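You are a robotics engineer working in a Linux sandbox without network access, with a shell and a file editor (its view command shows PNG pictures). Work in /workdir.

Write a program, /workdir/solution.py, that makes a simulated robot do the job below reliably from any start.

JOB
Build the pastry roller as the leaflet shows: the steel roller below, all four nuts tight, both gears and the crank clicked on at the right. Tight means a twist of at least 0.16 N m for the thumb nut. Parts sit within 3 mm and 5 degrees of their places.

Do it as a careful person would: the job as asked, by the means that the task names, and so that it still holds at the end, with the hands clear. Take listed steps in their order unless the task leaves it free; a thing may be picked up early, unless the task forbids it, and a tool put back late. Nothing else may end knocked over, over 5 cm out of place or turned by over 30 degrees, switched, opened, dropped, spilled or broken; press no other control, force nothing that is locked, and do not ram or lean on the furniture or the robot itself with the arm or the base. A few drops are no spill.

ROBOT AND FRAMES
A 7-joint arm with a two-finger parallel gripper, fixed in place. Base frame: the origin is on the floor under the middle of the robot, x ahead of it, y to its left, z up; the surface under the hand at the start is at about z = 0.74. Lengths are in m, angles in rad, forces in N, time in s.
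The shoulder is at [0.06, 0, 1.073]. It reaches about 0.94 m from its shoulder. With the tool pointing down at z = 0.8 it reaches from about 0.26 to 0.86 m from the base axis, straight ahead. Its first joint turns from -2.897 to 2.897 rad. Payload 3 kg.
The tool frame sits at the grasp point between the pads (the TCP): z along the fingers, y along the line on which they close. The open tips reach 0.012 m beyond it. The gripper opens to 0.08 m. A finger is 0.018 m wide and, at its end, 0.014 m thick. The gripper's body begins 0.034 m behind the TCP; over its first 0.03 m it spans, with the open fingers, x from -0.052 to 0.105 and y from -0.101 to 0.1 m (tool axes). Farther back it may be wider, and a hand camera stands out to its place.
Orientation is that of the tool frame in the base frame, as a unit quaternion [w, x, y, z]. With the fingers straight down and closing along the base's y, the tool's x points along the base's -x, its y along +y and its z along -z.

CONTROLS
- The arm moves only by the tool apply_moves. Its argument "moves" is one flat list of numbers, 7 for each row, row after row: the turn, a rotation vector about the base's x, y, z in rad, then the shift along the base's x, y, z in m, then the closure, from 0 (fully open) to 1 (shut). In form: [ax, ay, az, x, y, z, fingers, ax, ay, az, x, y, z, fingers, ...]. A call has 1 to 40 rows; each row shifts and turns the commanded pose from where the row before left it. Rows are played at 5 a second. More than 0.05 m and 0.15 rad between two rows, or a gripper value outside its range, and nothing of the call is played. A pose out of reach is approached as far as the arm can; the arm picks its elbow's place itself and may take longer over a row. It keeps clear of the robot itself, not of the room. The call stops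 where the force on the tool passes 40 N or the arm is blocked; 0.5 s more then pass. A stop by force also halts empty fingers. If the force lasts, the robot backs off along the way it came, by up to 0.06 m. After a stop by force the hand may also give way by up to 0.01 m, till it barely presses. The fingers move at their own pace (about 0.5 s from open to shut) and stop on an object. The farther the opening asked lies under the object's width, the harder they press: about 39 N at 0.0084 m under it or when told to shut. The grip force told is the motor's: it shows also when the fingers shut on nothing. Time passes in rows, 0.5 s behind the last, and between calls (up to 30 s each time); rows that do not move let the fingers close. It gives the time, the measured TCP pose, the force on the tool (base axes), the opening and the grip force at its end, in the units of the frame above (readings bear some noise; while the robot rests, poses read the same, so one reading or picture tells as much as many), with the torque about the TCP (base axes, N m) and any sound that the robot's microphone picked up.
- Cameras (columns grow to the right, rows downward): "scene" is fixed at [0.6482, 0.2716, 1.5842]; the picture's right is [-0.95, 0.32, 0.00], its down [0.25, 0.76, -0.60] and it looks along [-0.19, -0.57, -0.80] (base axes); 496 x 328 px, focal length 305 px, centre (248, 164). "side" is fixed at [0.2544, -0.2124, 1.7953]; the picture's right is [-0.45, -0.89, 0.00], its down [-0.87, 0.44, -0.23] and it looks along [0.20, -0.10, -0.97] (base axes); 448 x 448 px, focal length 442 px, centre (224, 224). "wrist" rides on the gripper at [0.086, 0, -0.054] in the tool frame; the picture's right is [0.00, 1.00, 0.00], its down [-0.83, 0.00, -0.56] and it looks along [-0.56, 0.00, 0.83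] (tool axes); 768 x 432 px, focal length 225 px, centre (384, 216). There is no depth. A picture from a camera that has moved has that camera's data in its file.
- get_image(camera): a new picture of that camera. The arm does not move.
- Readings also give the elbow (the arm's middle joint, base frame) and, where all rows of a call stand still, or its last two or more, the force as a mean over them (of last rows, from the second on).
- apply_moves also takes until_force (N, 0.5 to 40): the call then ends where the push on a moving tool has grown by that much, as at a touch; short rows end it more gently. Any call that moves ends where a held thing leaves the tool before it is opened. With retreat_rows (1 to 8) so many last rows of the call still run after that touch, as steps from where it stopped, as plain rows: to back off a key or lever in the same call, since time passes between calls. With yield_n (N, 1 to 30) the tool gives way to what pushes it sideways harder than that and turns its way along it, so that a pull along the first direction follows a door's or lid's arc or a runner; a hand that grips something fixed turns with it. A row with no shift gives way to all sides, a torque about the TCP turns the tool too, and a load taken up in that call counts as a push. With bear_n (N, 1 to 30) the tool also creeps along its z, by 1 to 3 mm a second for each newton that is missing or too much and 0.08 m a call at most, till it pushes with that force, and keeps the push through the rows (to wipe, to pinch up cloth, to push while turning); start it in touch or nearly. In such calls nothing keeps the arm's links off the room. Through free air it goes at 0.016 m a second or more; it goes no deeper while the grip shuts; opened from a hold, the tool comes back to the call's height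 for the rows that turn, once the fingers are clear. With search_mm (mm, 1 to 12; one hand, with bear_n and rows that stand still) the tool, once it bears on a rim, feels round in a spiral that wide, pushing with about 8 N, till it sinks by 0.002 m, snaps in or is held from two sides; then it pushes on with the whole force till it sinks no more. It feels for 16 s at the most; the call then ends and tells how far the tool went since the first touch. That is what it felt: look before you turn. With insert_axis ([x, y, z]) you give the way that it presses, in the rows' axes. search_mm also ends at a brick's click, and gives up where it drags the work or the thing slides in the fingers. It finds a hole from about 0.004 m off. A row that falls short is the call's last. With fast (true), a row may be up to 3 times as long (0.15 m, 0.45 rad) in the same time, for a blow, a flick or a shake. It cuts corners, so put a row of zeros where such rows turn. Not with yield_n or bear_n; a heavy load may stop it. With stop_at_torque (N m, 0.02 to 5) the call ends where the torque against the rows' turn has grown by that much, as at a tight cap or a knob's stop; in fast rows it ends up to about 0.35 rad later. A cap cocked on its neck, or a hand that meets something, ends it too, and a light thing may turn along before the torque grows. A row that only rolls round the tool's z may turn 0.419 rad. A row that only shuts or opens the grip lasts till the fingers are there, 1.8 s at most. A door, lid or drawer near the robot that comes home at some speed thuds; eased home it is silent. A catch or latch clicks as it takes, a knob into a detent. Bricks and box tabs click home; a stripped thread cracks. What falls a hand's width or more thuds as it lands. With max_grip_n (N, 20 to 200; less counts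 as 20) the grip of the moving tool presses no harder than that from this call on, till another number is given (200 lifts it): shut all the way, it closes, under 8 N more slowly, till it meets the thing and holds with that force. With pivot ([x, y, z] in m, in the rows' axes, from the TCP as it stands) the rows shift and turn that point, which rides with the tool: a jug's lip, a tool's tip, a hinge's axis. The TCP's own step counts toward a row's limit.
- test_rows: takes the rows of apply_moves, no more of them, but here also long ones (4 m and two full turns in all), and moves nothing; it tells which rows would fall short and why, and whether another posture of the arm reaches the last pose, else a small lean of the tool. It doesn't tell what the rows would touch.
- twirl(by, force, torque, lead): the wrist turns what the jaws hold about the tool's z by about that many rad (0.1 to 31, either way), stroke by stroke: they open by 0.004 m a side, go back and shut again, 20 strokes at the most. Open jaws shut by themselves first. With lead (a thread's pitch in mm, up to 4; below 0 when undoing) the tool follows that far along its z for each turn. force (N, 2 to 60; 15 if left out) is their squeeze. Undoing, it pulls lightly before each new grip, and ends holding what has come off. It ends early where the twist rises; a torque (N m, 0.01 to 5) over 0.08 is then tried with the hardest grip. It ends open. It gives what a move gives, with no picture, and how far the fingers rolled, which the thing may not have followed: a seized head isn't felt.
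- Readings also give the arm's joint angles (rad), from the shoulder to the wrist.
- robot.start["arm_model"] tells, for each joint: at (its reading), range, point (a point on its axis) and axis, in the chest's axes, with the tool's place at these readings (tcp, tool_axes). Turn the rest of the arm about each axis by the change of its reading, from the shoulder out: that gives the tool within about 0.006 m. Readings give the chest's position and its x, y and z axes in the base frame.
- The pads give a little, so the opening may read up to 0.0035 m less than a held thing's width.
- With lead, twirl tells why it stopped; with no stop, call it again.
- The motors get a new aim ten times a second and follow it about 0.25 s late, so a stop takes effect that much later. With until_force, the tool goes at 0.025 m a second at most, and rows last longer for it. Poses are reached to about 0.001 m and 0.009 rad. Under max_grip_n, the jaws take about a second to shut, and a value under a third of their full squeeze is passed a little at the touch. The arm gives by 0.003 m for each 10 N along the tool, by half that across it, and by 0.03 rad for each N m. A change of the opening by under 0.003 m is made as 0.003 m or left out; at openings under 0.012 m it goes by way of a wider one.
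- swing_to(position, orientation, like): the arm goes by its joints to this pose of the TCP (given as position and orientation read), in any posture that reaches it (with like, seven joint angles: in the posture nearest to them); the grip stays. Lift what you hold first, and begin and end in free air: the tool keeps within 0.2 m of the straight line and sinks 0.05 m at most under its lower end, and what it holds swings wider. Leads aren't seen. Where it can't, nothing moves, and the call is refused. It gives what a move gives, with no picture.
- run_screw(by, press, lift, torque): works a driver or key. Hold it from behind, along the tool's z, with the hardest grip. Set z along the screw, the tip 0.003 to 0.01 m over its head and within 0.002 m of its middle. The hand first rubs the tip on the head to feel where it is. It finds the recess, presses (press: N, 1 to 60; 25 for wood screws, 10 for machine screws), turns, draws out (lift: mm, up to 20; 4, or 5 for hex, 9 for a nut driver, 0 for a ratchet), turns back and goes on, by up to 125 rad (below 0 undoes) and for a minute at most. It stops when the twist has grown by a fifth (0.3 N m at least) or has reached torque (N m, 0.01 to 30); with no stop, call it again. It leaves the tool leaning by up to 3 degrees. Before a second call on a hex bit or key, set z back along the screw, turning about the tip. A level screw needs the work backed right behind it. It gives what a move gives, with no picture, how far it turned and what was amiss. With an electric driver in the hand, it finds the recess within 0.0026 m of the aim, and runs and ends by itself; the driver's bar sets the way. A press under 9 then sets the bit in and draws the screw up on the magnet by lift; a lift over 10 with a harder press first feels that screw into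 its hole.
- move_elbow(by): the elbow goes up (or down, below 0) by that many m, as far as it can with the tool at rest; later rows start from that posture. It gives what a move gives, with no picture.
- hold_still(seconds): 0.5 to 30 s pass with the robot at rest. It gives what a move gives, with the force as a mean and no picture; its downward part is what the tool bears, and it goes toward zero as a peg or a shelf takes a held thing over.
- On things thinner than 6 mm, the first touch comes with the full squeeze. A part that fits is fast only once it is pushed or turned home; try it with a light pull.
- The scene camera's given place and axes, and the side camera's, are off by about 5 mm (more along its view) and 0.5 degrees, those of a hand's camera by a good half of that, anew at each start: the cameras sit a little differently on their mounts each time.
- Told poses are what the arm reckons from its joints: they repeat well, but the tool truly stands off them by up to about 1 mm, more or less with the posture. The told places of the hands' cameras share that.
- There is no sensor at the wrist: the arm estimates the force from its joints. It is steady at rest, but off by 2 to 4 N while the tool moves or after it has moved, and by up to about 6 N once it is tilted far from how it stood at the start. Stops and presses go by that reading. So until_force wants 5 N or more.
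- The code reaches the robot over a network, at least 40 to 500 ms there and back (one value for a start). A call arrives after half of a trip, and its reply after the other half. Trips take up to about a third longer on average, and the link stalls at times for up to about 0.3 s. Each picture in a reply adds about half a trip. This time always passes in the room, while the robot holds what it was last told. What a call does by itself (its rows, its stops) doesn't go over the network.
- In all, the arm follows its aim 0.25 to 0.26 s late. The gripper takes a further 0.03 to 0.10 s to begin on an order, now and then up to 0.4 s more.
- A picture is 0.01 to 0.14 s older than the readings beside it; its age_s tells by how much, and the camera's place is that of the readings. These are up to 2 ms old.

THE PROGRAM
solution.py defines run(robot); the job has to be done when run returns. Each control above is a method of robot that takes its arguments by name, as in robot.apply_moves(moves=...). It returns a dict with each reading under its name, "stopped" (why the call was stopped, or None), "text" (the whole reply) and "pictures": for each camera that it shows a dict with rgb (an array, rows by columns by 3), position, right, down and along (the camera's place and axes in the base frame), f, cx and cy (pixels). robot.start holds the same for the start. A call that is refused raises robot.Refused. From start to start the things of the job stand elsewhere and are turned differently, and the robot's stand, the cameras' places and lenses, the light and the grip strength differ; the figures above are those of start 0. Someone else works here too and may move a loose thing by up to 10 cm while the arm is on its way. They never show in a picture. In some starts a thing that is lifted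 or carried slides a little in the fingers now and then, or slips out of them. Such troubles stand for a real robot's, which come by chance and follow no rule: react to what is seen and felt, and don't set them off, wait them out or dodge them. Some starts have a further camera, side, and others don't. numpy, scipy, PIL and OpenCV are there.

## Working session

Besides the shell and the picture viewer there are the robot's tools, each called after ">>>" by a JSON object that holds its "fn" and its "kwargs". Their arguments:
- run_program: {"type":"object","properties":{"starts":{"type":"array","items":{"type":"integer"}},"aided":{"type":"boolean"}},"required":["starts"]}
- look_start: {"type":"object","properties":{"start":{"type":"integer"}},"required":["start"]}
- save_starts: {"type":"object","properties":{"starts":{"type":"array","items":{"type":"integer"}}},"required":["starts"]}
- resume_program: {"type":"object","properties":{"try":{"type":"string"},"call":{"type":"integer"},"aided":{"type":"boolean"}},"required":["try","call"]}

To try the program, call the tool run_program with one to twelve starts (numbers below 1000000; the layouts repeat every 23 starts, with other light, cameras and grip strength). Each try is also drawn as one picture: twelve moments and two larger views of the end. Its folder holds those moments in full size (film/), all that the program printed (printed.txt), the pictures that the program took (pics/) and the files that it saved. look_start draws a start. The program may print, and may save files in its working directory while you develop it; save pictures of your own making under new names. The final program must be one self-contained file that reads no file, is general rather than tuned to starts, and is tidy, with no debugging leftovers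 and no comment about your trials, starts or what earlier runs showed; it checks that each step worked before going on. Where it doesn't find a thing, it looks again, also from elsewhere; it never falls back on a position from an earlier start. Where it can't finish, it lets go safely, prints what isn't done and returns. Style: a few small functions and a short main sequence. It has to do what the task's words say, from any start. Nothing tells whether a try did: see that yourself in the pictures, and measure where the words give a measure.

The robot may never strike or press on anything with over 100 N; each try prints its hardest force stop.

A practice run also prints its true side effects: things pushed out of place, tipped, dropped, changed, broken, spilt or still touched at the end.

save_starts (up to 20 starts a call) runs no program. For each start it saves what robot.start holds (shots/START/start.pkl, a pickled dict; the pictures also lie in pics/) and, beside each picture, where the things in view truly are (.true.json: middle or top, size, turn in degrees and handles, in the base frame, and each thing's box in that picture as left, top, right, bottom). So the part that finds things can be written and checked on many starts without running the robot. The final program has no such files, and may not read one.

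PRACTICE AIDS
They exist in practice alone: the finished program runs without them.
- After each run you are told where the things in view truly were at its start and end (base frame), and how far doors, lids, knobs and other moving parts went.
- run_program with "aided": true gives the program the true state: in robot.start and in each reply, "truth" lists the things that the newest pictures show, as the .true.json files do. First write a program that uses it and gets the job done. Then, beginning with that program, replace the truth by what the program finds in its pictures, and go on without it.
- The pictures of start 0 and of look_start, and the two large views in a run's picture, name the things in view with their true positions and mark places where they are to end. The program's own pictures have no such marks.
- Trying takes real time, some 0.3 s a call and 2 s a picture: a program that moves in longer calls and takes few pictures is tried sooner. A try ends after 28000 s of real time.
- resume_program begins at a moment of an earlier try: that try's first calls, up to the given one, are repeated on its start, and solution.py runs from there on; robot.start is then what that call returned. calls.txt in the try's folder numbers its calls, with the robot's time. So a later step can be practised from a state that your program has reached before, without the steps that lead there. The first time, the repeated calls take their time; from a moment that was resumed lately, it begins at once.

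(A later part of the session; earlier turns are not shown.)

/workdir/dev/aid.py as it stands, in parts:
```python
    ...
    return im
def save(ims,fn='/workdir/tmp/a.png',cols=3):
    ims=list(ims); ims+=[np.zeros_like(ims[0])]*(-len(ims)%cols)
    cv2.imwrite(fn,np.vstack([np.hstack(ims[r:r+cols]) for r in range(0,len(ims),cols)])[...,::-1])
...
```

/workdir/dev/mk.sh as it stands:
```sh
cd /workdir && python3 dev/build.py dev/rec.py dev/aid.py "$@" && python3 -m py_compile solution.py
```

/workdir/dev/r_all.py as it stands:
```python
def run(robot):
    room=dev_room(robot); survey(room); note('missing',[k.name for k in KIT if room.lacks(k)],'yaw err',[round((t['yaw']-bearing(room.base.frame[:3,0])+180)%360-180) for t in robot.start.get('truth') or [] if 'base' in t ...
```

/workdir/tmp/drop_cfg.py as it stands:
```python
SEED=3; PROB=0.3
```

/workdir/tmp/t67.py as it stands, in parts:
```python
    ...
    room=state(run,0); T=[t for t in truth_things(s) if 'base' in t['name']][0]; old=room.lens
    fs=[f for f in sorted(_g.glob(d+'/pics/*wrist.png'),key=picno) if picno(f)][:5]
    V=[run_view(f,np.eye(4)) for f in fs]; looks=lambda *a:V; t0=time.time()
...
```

>>> {"fn": "run_program", "kwargs": {"starts": [117,124,129,130,119,127,131,133]}}

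```text
start 117: the program ran to its end; ended at 1680 s after 701 calls; force stops 0; side effects: none; picture: runs/040_start117/film.png
truly, at the start (base frame, m): roller base middle [0.502, 0.13, 0.826], turned -90.0 degrees; bottom bearing middle [0.587, 0.444, 0.751], turned 7.0 degrees; bottom bearing middle [0.544, 0.321, 0.751], turned -180.0 degrees; double bearing middle [0.701, 0.377, 0.761], turned 149.0 degrees; double bearing middle [0.628, 0.183, 0.761], turned -177.0 degrees; bearing cover middle [0.347, 0.561, 0.752], turned 92.0 degrees; bearing cover middle [0.485, 0.4, 0.752], turned -81.0 degrees; steel roller middle [0.316, 0.124, 0.768], turned -178.0 degrees; wooden roller middle [0.388, 0.139, 0.768], turned -178.0 degrees; feed table middle [0.396, 0.558, 0.77], turned 69.0 degrees; cross bar middle [0.298, 0.384, 0.756], turned -97.0 degrees; cross bar middle [0.349, 0.378, 0.756], turned -97.0 degrees; yellow gear middle [0.345, -0.191, 0.768], turned 180.0 degrees; blue gear middle [0.345, -0.243, 0.768], turned 180.0 degrees; thumb nut middle [0.445, -0.091, 0.748], turned 98.0 degrees; thumb nut middle [0.37, -0.031, 0.748], turned 117.0 degrees
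truly, at the end (base frame, m): roller base middle [0.502, 0.13, 0.826], turned -90.0 degrees; bottom bearing middle [0.504, 0.216, 0.813], turned -90.0 degrees; bottom bearing middle [0.505, 0.045, 0.813], turned 90.0 degrees; double bearing middle [0.504, 0.216, 0.845], turned 90.0 degrees; double bearing middle [0.505, 0.045, 0.845], turned 90.0 degrees; bearing cover middle [0.505, 0.045, 0.877], turned -90.0 degrees; bearing cover middle [0.504, 0.216, 0.877], turned -90.0 degrees; steel roller middle [0.504, 0.111, 0.824], turned -180.0 degrees; wooden roller middle [0.505, 0.123, 0.865], turned -180.0 degrees; feed table middle [0.451, 0.13, 0.806], turned -90.0 degrees; cross bar middle [0.474, 0.131, 0.893], turned -90.0 degrees; cross bar middle [0.534, 0.13, 0.893], turned -90.0 degrees; yellow gear middle [0.505, 0.027, 0.824], turned -180.0 degrees; blue gear middle [0.505, 0.027, 0.865], turned -180.0 degrees; thumb nut middle [0.475, 0.215, 0.907], turned 159.0 degrees; thumb nut middle [0.535, 0.045, 0.907], turned -173.0 degrees
The pastry roller is built.

start 124: the program ran to its end; ended at 1615 s after 737 calls; force stops 0; side effects: none; picture: runs/040_start124/film.png
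truly, at the start (base frame, m): roller base middle [0.333, 0.449, 0.826], turned 129.0 degrees; bottom bearing middle [0.194, 0.625, 0.751], turned -58.0 degrees; bottom bearing middle [0.324, 0.653, 0.751], turned 49.0 degrees; double bearing middle [0.231, 0.752, 0.761], turned 89.0 degrees; double bearing middle [0.119, 0.786, 0.761], turned 150.0 degrees; bearing cover middle [0.11, 0.626, 0.752], turned 165.0 degrees; bearing cover middle [0.107, 0.401, 0.752], turned 150.0 degrees; steel roller middle [0.207, 0.284, 0.768], turned -142.0 degrees; wooden roller middle [0.256, 0.339, 0.768], turned -142.0 degrees; feed table middle [-0.033, 0.67, 0.757], turned -87.0 degrees; cross bar middle [-0.021, 0.504, 0.756], turned -50.0 degrees; cross bar middle [0.02, 0.538, 0.756], turned -50.0 degrees; yellow gear middle [0.522, 0.124, 0.768], turned -157.0 degrees; blue gear middle [0.542, 0.076, 0.768], turned -157.0 degrees; thumb nut middle [0.317, 0.182, 0.748], turned 126.0 degrees; thumb nut middle [0.409, 0.158, 0.748], turned 101.0 degrees
truly, at the end (base frame, m): roller base middle [0.333, 0.449, 0.826], turned 129.0 degrees; bottom bearing middle [0.385, 0.38, 0.813], turned 129.0 degrees; bottom bearing middle [0.276, 0.513, 0.813], turned -51.0 degrees; double bearing middle [0.385, 0.38, 0.845], turned -51.0 degrees; double bearing middle [0.277, 0.512, 0.845], turned 129.0 degrees; bearing cover middle [0.384, 0.38, 0.877], turned 129.0 degrees; bearing cover middle [0.276, 0.512, 0.877], turned 129.0 degrees; steel roller middle [0.318, 0.462, 0.824], turned 39.0 degrees; wooden roller middle [0.326, 0.452, 0.865], turned 39.0 degrees; feed table middle [0.372, 0.48, 0.806], turned -51.0 degrees; cross bar middle [0.354, 0.465, 0.893], turned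 -50.0 degrees; cross bar middle [0.307, 0.427, 0.893], turned -51.0 degrees; yellow gear middle [0.265, 0.527, 0.824], turned 39.0 degrees; blue gear middle [0.265, 0.526, 0.865], turned 39.0 degrees; thumb nut middle [0.253, 0.494, 0.906], turned -157.0 degrees; thumb nut middle [0.3, 0.532, 0.906], turned 177.0 degrees
The pastry roller is built.

start 129: the program ran to its end; ended at 1680 s after 810 calls; force stops 0; side effects: none; picture: runs/040_start129/film.png
truly, at the start (base frame, m): roller base middle [0.404, 0.447, 0.826], turned -45.0 degrees; bottom bearing middle [0.195, 0.545, 0.751], turned -176.0 degrees; bottom bearing middle [0.58, 0.446, 0.751], turned -98.0 degrees; double bearing middle [0.478, 0.551, 0.761], turned 13.0 degrees; double bearing middle [0.072, 0.667, 0.761], turned 52.0 degrees; bearing cover middle [0.276, 0.605, 0.752], turned -18.0 degrees; bearing cover middle [0.319, 0.694, 0.752], turned -175.0 degrees; steel roller middle [0.252, 0.315, 0.768], turned -139.0 degrees; wooden roller middle [0.298, 0.372, 0.768], turned -139.0 degrees; feed table middle [0.275, 0.779, 0.766], turned -81.0 degrees; cross bar middle [0.065, 0.496, 0.756], turned -37.0 degrees; cross bar middle [0.097, 0.537, 0.756], turned -37.0 degrees; yellow gear middle [0.625, 0.108, 0.768], turned -118.0 degrees; blue gear middle [0.671, 0.084, 0.768], turned -118.0 degrees; thumb nut middle [0.375, 0.175, 0.748], turned -147.0 degrees; thumb nut middle [0.448, 0.183, 0.748], turned 42.0 degrees
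truly, at the end (base frame, m): roller base middle [0.404, 0.447, 0.826], turned -45.0 degrees; bottom bearing middle [0.346, 0.509, 0.813], turned 135.0 degrees; bottom bearing middle [0.467, 0.389, 0.813], turned 135.0 degrees; double bearing middle [0.467, 0.389, 0.845], turned -45.0 degrees; double bearing middle [0.346, 0.509, 0.845], turned -45.0 degrees; bearing cover middle [0.467, 0.39, 0.877], turned -45.0 degrees; bearing cover middle [0.345, 0.509, 0.877], turned 135.0 degrees; steel roller middle [0.42, 0.435, 0.824], turned -135.0 degrees; wooden roller middle [0.412, 0.444, 0.865], turned -135.0 degrees; feed table middle [0.369, 0.411, 0.806], turned -45.0 degrees; cross bar middle [0.386, 0.428, 0.893], turned -45.0 degrees; cross bar middle [0.428, 0.47, 0.893], turned -45.0 degrees; yellow gear middle [0.48, 0.376, 0.824], turned -135.0 degrees; blue gear middle [0.48, 0.376, 0.865], turned -135.0 degrees; thumb nut middle [0.488, 0.41, 0.906], turned -95.0 degrees; thumb nut middle [0.445, 0.367, 0.906], turned 175.0 degrees
feed table: the feed table does not sit well in the hand
The pastry roller is built.

start 130: the program ran to its end; ended at 1529 s after 714 calls; force stops 0; side effects: none; picture: runs/040_start130/film.png
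truly, at the start (base frame, m): roller base middle [0.411, 0.641, 0.826], turned -1.0 degrees; bottom bearing middle [0.02, 0.803, 0.751], turned -82.0 degrees; bottom bearing middle [0.319, 0.535, 0.751], turned -101.0 degrees; double bearing middle [0.215, 0.6, 0.761], turned -67.0 degrees; double bearing middle [0.262, 0.693, 0.761], turned 2.0 degrees; bearing cover middle [-0.073, 0.512, 0.752], turned 62.0 degrees; bearing cover middle [0.111, 0.674, 0.752], turned 39.0 degrees; steel roller middle [0.37, 0.389, 0.768], turned -91.0 degrees; wooden roller middle [0.359, 0.461, 0.768], turned -91.0 degrees; feed table middle [-0.026, 0.656, 0.792], turned -5.0 degrees; cross bar middle [0.106, 0.442, 0.756], turned 30.0 degrees; cross bar middle [0.08, 0.487, 0.756], turned 30.0 degrees; yellow gear middle [0.649, 0.435, 0.768], turned -88.0 degrees; blue gear middle [0.701, 0.436, 0.768], turned -88.0 degrees; thumb nut middle [0.555, 0.394, 0.748], turned -153.0 degrees; thumb nut middle [0.553, 0.46, 0.748], turned -69.0 degrees
truly, at the end (base frame, m): roller base middle [0.412, 0.641, 0.826], turned -2.0 degrees; bottom bearing middle [0.326, 0.646, 0.813], turned -2.0 degrees; bottom bearing middle [0.497, 0.641, 0.813], turned 178.0 degrees; double bearing middle [0.326, 0.646, 0.845], turned -2.0 degrees; double bearing middle [0.496, 0.641, 0.845], turned -2.0 degrees; bearing cover middle [0.496, 0.641, 0.877], turned -2.0 degrees; bearing cover middle [0.326, 0.646, 0.877], turned -2.0 degrees; steel roller middle [0.431, 0.643, 0.824], turned -92.0 degrees; wooden roller middle [0.419, 0.643, 0.865], turned -92.0 degrees; feed table middle [0.41, 0.591, 0.806], turned -2.0 degrees; cross bar middle [0.41, 0.614, 0.893], turned -2.0 degrees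; cross bar middle [0.412, 0.674, 0.893], turned -2.0 degrees; yellow gear middle [0.515, 0.641, 0.824], turned -92.0 degrees; blue gear middle [0.515, 0.64, 0.865], turned 88.0 degrees; thumb nut middle [0.328, 0.676, 0.907], turned -53.0 degrees; thumb nut middle [0.496, 0.611, 0.906], turned -2.0 degrees
The pastry roller is built.

start 119: the program ran to its end; ended at 1779 s after 693 calls; force stops 0; side effects: none; picture: runs/040_start119/film.png
truly, at the start (base frame, m): roller base middle [0.638, 0.254, 0.826], turned -136.0 degrees; bottom bearing middle [0.371, 0.444, 0.751], turned 60.0 degrees; bottom bearing middle [0.563, 0.369, 0.751], turned -153.0 degrees; double bearing middle [0.321, 0.42, 0.761], turned -142.0 degrees; double bearing middle [0.398, 0.579, 0.761], turned -174.0 degrees; bearing cover middle [0.403, 0.744, 0.752], turned 164.0 degrees; bearing cover middle [0.491, 0.435, 0.752], turned -25.0 degrees; steel roller middle [0.411, 0.154, 0.768], turned -135.0 degrees; wooden roller middle [0.454, 0.214, 0.768], turned -135.0 degrees; feed table middle [0.238, 0.522, 0.792], turned 178.0 degrees; cross bar middle [0.212, 0.339, 0.756], turned -48.0 degrees; cross bar middle [0.251, 0.374, 0.756], turned -48.0 degrees; yellow gear middle [0.704, -0.013, 0.768], turned -138.0 degrees; blue gear middle [0.739, -0.052, 0.768], turned -138.0 degrees; thumb nut middle [0.522, 0.034, 0.748], turned 155.0 degrees; thumb nut middle [0.615, -0.038, 0.748], turned 162.0 degrees
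truly, at the end (base frame, m): roller base middle [0.638, 0.253, 0.826], turned -136.0 degrees; bottom bearing middle [0.579, 0.193, 0.813], turned 44.0 degrees; bottom bearing middle [0.702, 0.31, 0.813], turned -136.0 degrees; double bearing middle [0.579, 0.193, 0.845], turned -136.0 degrees; double bearing middle [0.702, 0.31, 0.845], turned -136.0 degrees; bearing cover middle [0.579, 0.193, 0.877], turned -136.0 degrees; bearing cover middle [0.702, 0.311, 0.877], turned 44.0 degrees; steel roller middle [0.626, 0.238, 0.824], turned 134.0 degrees; wooden roller middle [0.635, 0.246, 0.865], turned 134.0 degrees; feed table middle [0.603, 0.289, 0.806], turned 44.0 degrees; cross bar middle [0.62, 0.273, 0.893], turned -136.0 degrees; cross bar middle [0.661, 0.23, 0.893], turned -136.0 degrees; yellow gear middle [0.565, 0.18, 0.824], turned 134.0 degrees; blue gear middle [0.565, 0.18, 0.865], turned 134.0 degrees; thumb nut middle [0.6, 0.171, 0.906], turned 148.0 degrees; thumb nut middle [0.722, 0.289, 0.906], turned 160.0 degrees
The pastry roller is built.

start 127: the program ran to its end; ended at 1484 s after 675 calls; force stops 0; side effects: none; picture: runs/040_start127/film.png
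truly, at the start (base frame, m): roller base middle [0.384, 0.384, 0.826], turned 134.0 degrees; bottom bearing middle [0.122, 0.314, 0.751], turned -143.0 degrees; bottom bearing middle [0.449, 0.493, 0.751], turned -120.0 degrees; double bearing middle [0.247, 0.47, 0.761], turned -36.0 degrees; double bearing middle [0.39, 0.575, 0.761], turned 6.0 degrees; bearing cover middle [0.149, 0.553, 0.752], turned -51.0 degrees; bearing cover middle [0.249, 0.6, 0.752], turned -13.0 degrees; steel roller middle [0.279, 0.213, 0.768], turned -138.0 degrees; wooden roller middle [0.324, 0.27, 0.768], turned -138.0 degrees; feed table middle [0.252, 0.775, 0.792], turned 97.0 degrees; cross bar middle [0.063, 0.436, 0.756], turned -46.0 degrees; cross bar middle [0.1, 0.472, 0.756], turned -46.0 degrees; yellow gear middle [0.621, 0.071, 0.768], turned -152.0 degrees; blue gear middle [0.646, 0.026, 0.768], turned -152.0 degrees; thumb nut middle [0.477, 0.057, 0.748], turned 51.0 degrees; thumb nut middle [0.436, 0.09, 0.748], turned 39.0 degrees
truly, at the end (base frame, m): roller base middle [0.384, 0.384, 0.826], turned 134.0 degrees; bottom bearing middle [0.441, 0.32, 0.813], turned 134.0 degrees; bottom bearing middle [0.323, 0.443, 0.813], turned 134.0 degrees; double bearing middle [0.323, 0.443, 0.845], turned 134.0 degrees; double bearing middle [0.441, 0.32, 0.845], turned -46.0 degrees; bearing cover middle [0.323, 0.442, 0.877], turned -46.0 degrees; bearing cover middle [0.441, 0.32, 0.877], turned -46.0 degrees; steel roller middle [0.368, 0.396, 0.824], turned 44.0 degrees; wooden roller middle [0.377, 0.387, 0.865], turned -136.0 degrees; feed table middle [0.42, 0.418, 0.806], turned 134.0 degrees; cross bar middle [0.403, 0.403, 0.893], turned -46.0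 degrees; cross bar middle [0.36, 0.361, 0.893], turned -46.0 degrees; yellow gear middle [0.31, 0.456, 0.824], turned 44.0 degrees; blue gear middle [0.31, 0.456, 0.865], turned 44.0 degrees; thumb nut middle [0.419, 0.3, 0.907], turned 98.0 degrees; thumb nut middle [0.301, 0.422, 0.907], turned 117.0 degrees
bottom bearing: the bottom bearing is not as it was
wooden roller: the wooden roller has moved
The pastry roller is built.

start 131: the program ran to its end; ended at 1974 s after 957 calls; force stops 0; side effects: none; picture: runs/040_start131/film.png
truly, at the start (base frame, m): roller base middle [0.461, 0.454, 0.826], turned -49.0 degrees; bottom bearing middle [0.278, 0.43, 0.751], turned 132.0 degrees; bottom bearing middle [0.599, 0.495, 0.751], turned 64.0 degrees; double bearing middle [0.305, 0.567, 0.761], turned -47.0 degrees; double bearing middle [0.143, 0.76, 0.761], turned 130.0 degrees; bearing cover middle [0.419, 0.694, 0.752], turned -25.0 degrees; bearing cover middle [0.393, 0.784, 0.752], turned 125.0 degrees; steel roller middle [0.352, 0.281, 0.768], turned -136.0 degrees; wooden roller middle [0.395, 0.34, 0.768], turned -136.0 degrees; feed table middle [0.203, 0.622, 0.802], turned -28.0 degrees; cross bar middle [0.117, 0.503, 0.756], turned -51.0 degrees; cross bar middle [0.157, 0.536, 0.756], turned -51.0 degrees; yellow gear middle [0.649, 0.154, 0.768], turned -149.0 degrees; blue gear middle [0.676, 0.11, 0.768], turned -149.0 degrees; thumb nut middle [0.447, 0.163, 0.748], turned 143.0 degrees; thumb nut middle [0.55, 0.174, 0.748], turned 126.0 degrees
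truly, at the end (base frame, m): roller base middle [0.461, 0.454, 0.826], turned -49.0 degrees; bottom bearing middle [0.408, 0.521, 0.813], turned 131.0 degrees; bottom bearing middle [0.519, 0.392, 0.813], turned 131.0 degrees; double bearing middle [0.408, 0.521, 0.845], turned 131.0 degrees; double bearing middle [0.519, 0.392, 0.845], turned -49.0 degrees; bearing cover middle [0.408, 0.521, 0.877], turned -49.0 degrees; bearing cover middle [0.519, 0.392, 0.877], turned -49.0 degrees; steel roller middle [0.476, 0.442, 0.824], turned -139.0 degrees; wooden roller middle [0.468, 0.451, 0.865], turned 41.0 degrees; feed table middle [0.424, 0.421, 0.806], turned -49.0 degrees; cross bar middle [0.441, 0.437, 0.893], turned -49.0 degrees; cross bar middle [0.486, 0.476, 0.893], turned -49.0 degrees; yellow gear middle [0.531, 0.378, 0.824], turned -139.0 degrees; blue gear middle [0.531, 0.378, 0.865], turned -139.0 degrees; thumb nut middle [0.541, 0.411, 0.907], turned -151.0 degrees; thumb nut middle [0.431, 0.54, 0.906], turned -152.0 degrees
bottom bearing: the bottom bearing slipped out
bottom bearing: the bottom bearing slipped out
double bearing: the double bearing slipped out
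bearing cover: the bearing cover is not as it was
The pastry roller is built.

start 133: the program ran to its end; ended at 1524 s after 636 calls; force stops 0; side effects: none; picture: runs/040_start133/film.png
truly, at the start (base frame, m): roller base middle [0.404, 0.484, 0.826], turned 136.0 degrees; bottom bearing middle [0.217, 0.544, 0.751], turned -47.0 degrees; bottom bearing middle [0.317, 0.611, 0.751], turned -31.0 degrees; double bearing middle [0.212, 0.451, 0.761], turned 154.0 degrees; double bearing middle [0.277, 0.654, 0.761], turned -41.0 degrees; bearing cover middle [0.163, 0.579, 0.752], turned -45.0 degrees; bearing cover middle [0.262, 0.717, 0.752], turned -19.0 degrees; steel roller middle [0.277, 0.289, 0.768], turned -137.0 degrees; wooden roller middle [0.321, 0.347, 0.768], turned -136.0 degrees; feed table middle [0.248, 0.833, 0.792], turned -160.0 degrees; cross bar middle [0.042, 0.516, 0.756], turned -49.0 degrees; cross bar middle [0.081, 0.551, 0.756], turned -49.0 degrees; yellow gear middle [0.606, 0.139, 0.768], turned -105.0 degrees; blue gear middle [0.656, 0.126, 0.768], turned -105.0 degrees; thumb nut middle [0.505, 0.175, 0.748], turned 119.0 degrees; thumb nut middle [0.411, 0.174, 0.748], turned -122.0 degrees
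truly, at the end (base frame, m): roller base middle [0.403, 0.483, 0.826], turned 136.0 degrees; bottom bearing middle [0.463, 0.422, 0.813], turned -44.0 degrees; bottom bearing middle [0.339, 0.54, 0.813], turned -44.0 degrees; double bearing middle [0.463, 0.422, 0.845], turned 136.0 degrees; double bearing middle [0.339, 0.54, 0.845], turned -44.0 degrees; bearing cover middle [0.339, 0.54, 0.877], turned -44.0 degrees; bearing cover middle [0.463, 0.422, 0.877], turned -44.0 degrees; steel roller middle [0.387, 0.494, 0.824], turned 46.0 degrees; wooden roller middle [0.396, 0.486, 0.865], turned 46.0 degrees; feed table middle [0.438, 0.52, 0.806], turned -44.0 degrees; cross bar middle [0.422, 0.502, 0.893], turned -44.0 degrees; cross bar middle [0.381, 0.459, 0.893], turned -43.0 degrees; yellow gear middle [0.326, 0.552, 0.824], turned 46.0 degrees; blue gear middle [0.326, 0.552, 0.865], turned 46.0 degrees; thumb nut middle [0.441, 0.401, 0.906], turned -149.0 degrees; thumb nut middle [0.319, 0.518, 0.907], turned -51.0 degrees
crank: the crank is not as it was
The pastry roller is built.
```

```bash
cd /workdir; cat > dev/ends.py <<'E'
import sys,glob,cv2,numpy as np,json
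ims=[]
for d in sorted(glob.glob(f'/workdir/runs/{sys.argv[1]}_start*')):
    fs=sorted([f for f in glob.glob(d+'/pics/*wrist.png')],key=lambda f:int(f.split('/')[-1].split('_')[0]))
    a=cv2.imread(fs[-1])[::-1,::-1][:,130:640]; a=cv2.resize(a,(354,300),interpolation=cv2.INTER_AREA)
    b=cv2.imread(sorted(glob.glob(d+'/film/*.png'))[-1]); h,w=b.shape[:2]
    hsv=cv2.cvtColor(b,cv2.COLOR_BGR2HSV); m=((hsv[...,0]>75)&(hsv[...,0]<98)&(hsv[...,1]>110)); m[:int(h*.2)]=0
    ys,xs=np.nonzero(m); cx,cy=(int(np.median(xs)),int(np.median(ys))-int(h*.04)) if len(xs) else (w//2,h//2); r=int(w*0.14)
    b=cv2.copyMakeBorder(b,r,r,r,r,0)[cy:cy+2*r,cx:cx+2*r]; b=cv2.resize(b,(354,300),interpolation=cv2.INTER_CUBIC)
    im=np.hstack([a,b]); cv2.putText(im,d.split('start')[-1],(4,22),0,0.8,(0,0,255),2); ims.append(im)
while len(ims)%2: ims.append(ims[0]*0)
cv2.imwrite('/workdir/tmp/a.png',np.vstack([np.hstack(ims[i:i+2]) for i in range(0,len(ims),2)]))
E
python3 dev/ends.py 040; for d in runs/040_*; do echo $d $(grep -c twirl $d/calls.txt) $(grep -ci "torque asked" $d/calls.txt); done; tail -3 runs/040_start117/calls.txt | cut -c1-250
```

```text
runs/040_start117 12 0
runs/040_start119 12 0
runs/040_start124 12 0
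runs/040_start127 12 0
runs/040_start129 12 0
runs/040_start130 12 0
runs/040_start131 12 0
runs/040_start133 12 0
699 1677.0 s apply_moves
700 1677.2 s get_image
701 1680.3 s apply_moves
```

View /workdir/tmp/a.png

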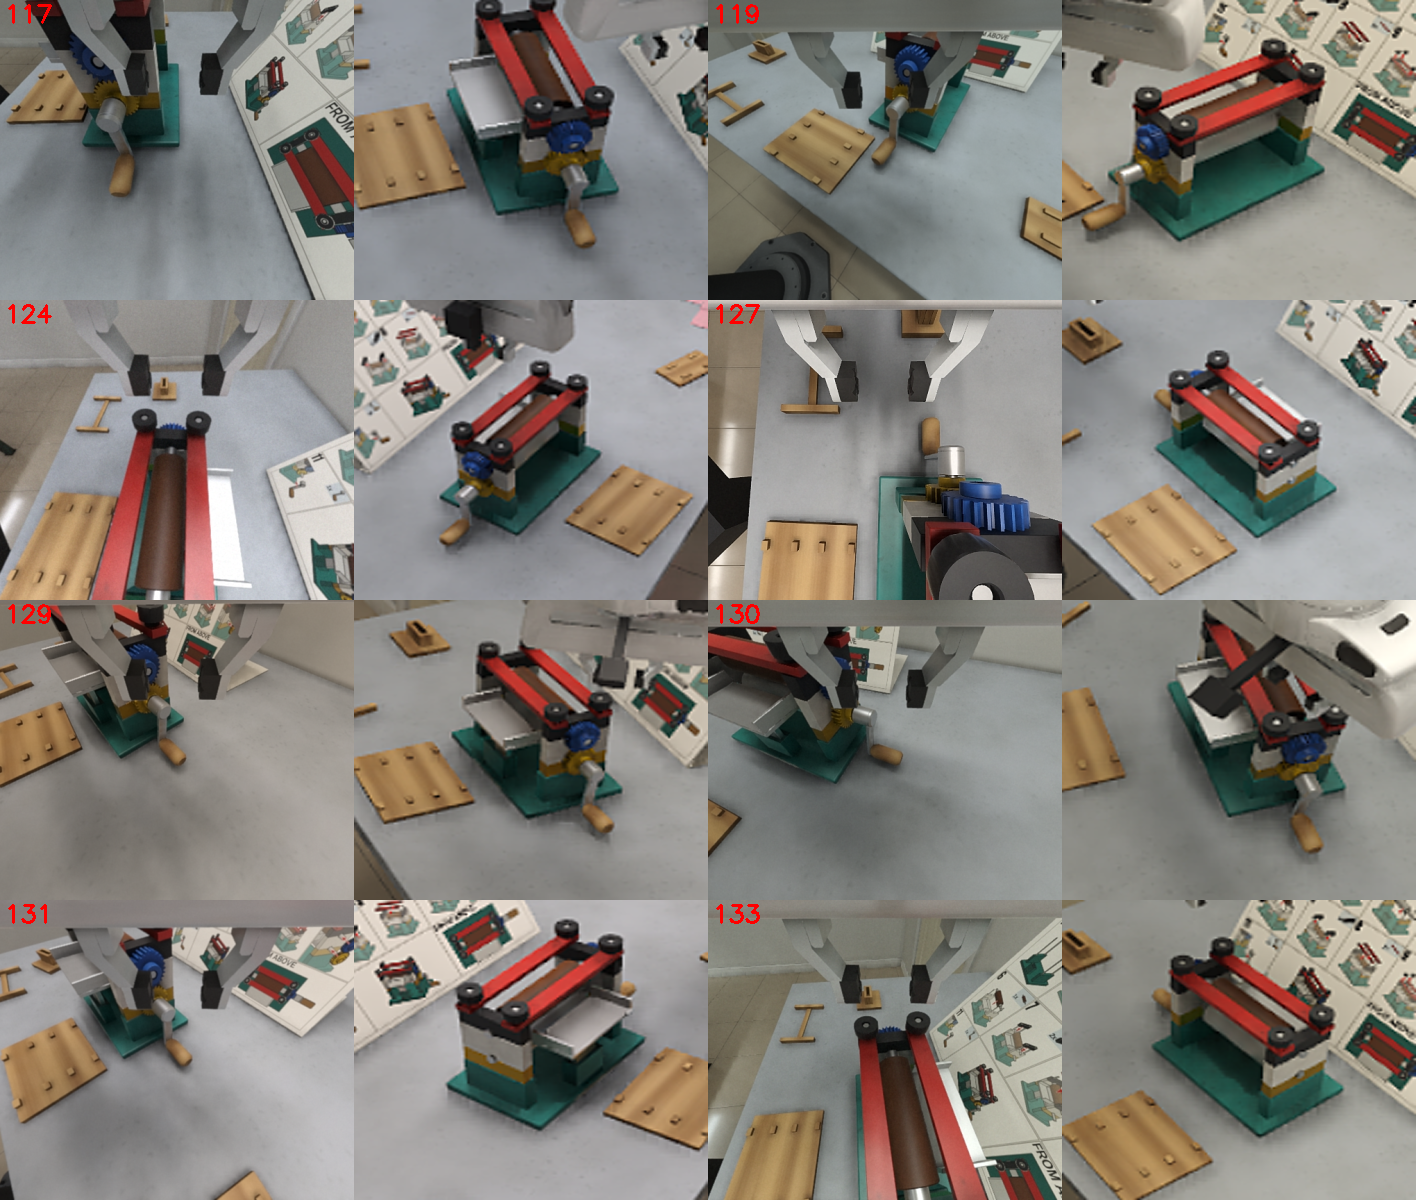

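```bash
cd /workdir; echo "SEED=4; PROB=0.3" > tmp/drop_cfg.py; sh dev/mk.sh dev/full.py dev/r_all.py tmp/drop_cfg.py dev/r_drop.py; cat dev/aid.py | head -40
```

```text
np.set_printoptions(precision=2,suppress=True,linewidth=170)
KINDS={k.name:k for k in (BOTTOM,DOUBLE,COVER,STEEL,WOODEN,YELLOW,BLUE,FEED,BAR,NUT)}; KINDS['roller base']=BASE
def from_truth(t):
    k=KINDS.get(t['name'])
    if k is None: return None
    c=np.array(t['centre']); R=turn(Z,t['yaw'])
    if k is BASE: return Thing(k,shift([c[0],c[1],0.74])@R@at(y=3))
    return Thing(k,shift(c)@R)
def draw(view,things,fn=None,zoom=None,size=700,others=True):
    pts=[]
    for th in things:
        e=view.outline(th,[o for o in things if o is not th] if others else ())
        pts.append(view.project(carry(th.frame,e[:,:3])))
    allp=np.vstack(pts if zoom is None else [pts[i] for i in zoom])
    if len(allp)==0: allp=np.array([[0,0],view.size])
    lo=np.clip(allp.min(0)-14,0,view.size-40).astype(int); hi=np.clip(allp.max(0)+14,lo+30,view.size).astype(int); k=size/max(hi-lo)
    im=cv2.resize(np.clip(view.image,0,255)[lo[1]:hi[1],lo[0]:hi[0]],None,fx=k,fy=k,interpolation=cv2.INTER_CUBIC)
    im=(255*(np.clip(im,0,255)/255.)**0.75).astype(np.uint8)
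    for i,P in enumerate(pts):
        for p in (P-lo+0.5)*k-0.5: cv2.circle(im,tuple(np.round(np.clip(p,-50,2000)*16).astype(int)),20,[(255,0,255),(0,255,0),(255,80,0),(0,200,255)][i%4],-1,cv2.LINE_AA,4)
    im=im[::-1,::-1]
    im=np.pad(im,((0,max(0,size+2-im.shape[0])),(0,max(0,size+2-im.shape[1])),(0,0)))[:size+2,:size+2]
    if fn: cv2.imwrite(fn,im[...,::-1])
    return im
def save(ims,fn='/workdir/tmp/a.png',cols=3):
    ims=list(ims); ims+=[np.zeros_like(ims[0])]*(-len(ims)%cols)
    cv2.imwrite(fn,np.vstack([np.hstack(ims[r:r+cols]) for r in range(0,len(ims),cols)])[...,::-1])
def rel(a,b):
    t=twist(np.eye(4),inverse(a)@b); return np.r_[np.degrees(t[:3]),t[3:]*1000]
ALLK={k.name:k for k in [*KIT,BASE,LEAFLET]}; ALLK.update(rack=RACK,cradle=CRADLE,trestle=TRESTLE)
def pack(room):
    nm={v:k for k,v in ALLK.items()}; st={k:v for k,v in room.robot.start.items() if k not in('pictures','truth')}
    idx=lambda seat:[i for i,s in enumerate(SEATS) if s is seat]
    return dict(start=st,lens=room.lens,ground=room.ground,things=[(nm.get(t.kind,'base'),t.frame,idx(t.seat),t is room.held) for t in room.things],built=[idx(s)[0] for s in room.built],
                in_hand=room.in_hand,grip=room.grip,opening=room.arm.opening,aim=room.arm.aim,origin=room.origin,lost=[(nm[k],v) for k,v in room.lost])
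def unpack(room,S):
    room.lens,room.ground,room.in_hand,room.grip,room.origin=S['lens'],S['ground'],S['in_hand'],S['grip'],S.get('origin'); room.arm.opening=S['opening']; room.lost=[(ALLK[k],v) for k,v in (S['lost'].items() if isinstance(S['lost'],dict) else S['lost'])]
    if room.ground is not None and room.ground.ndim==2: room.ground=cv2.convexHull(np.float32(room.ground[:,:2]))
    for n,f,s,h in S['things']:
        t=Thing(ALLK[n],f); t.seat=SEATS[s[0]] if s else None; room.things.append(t)
```

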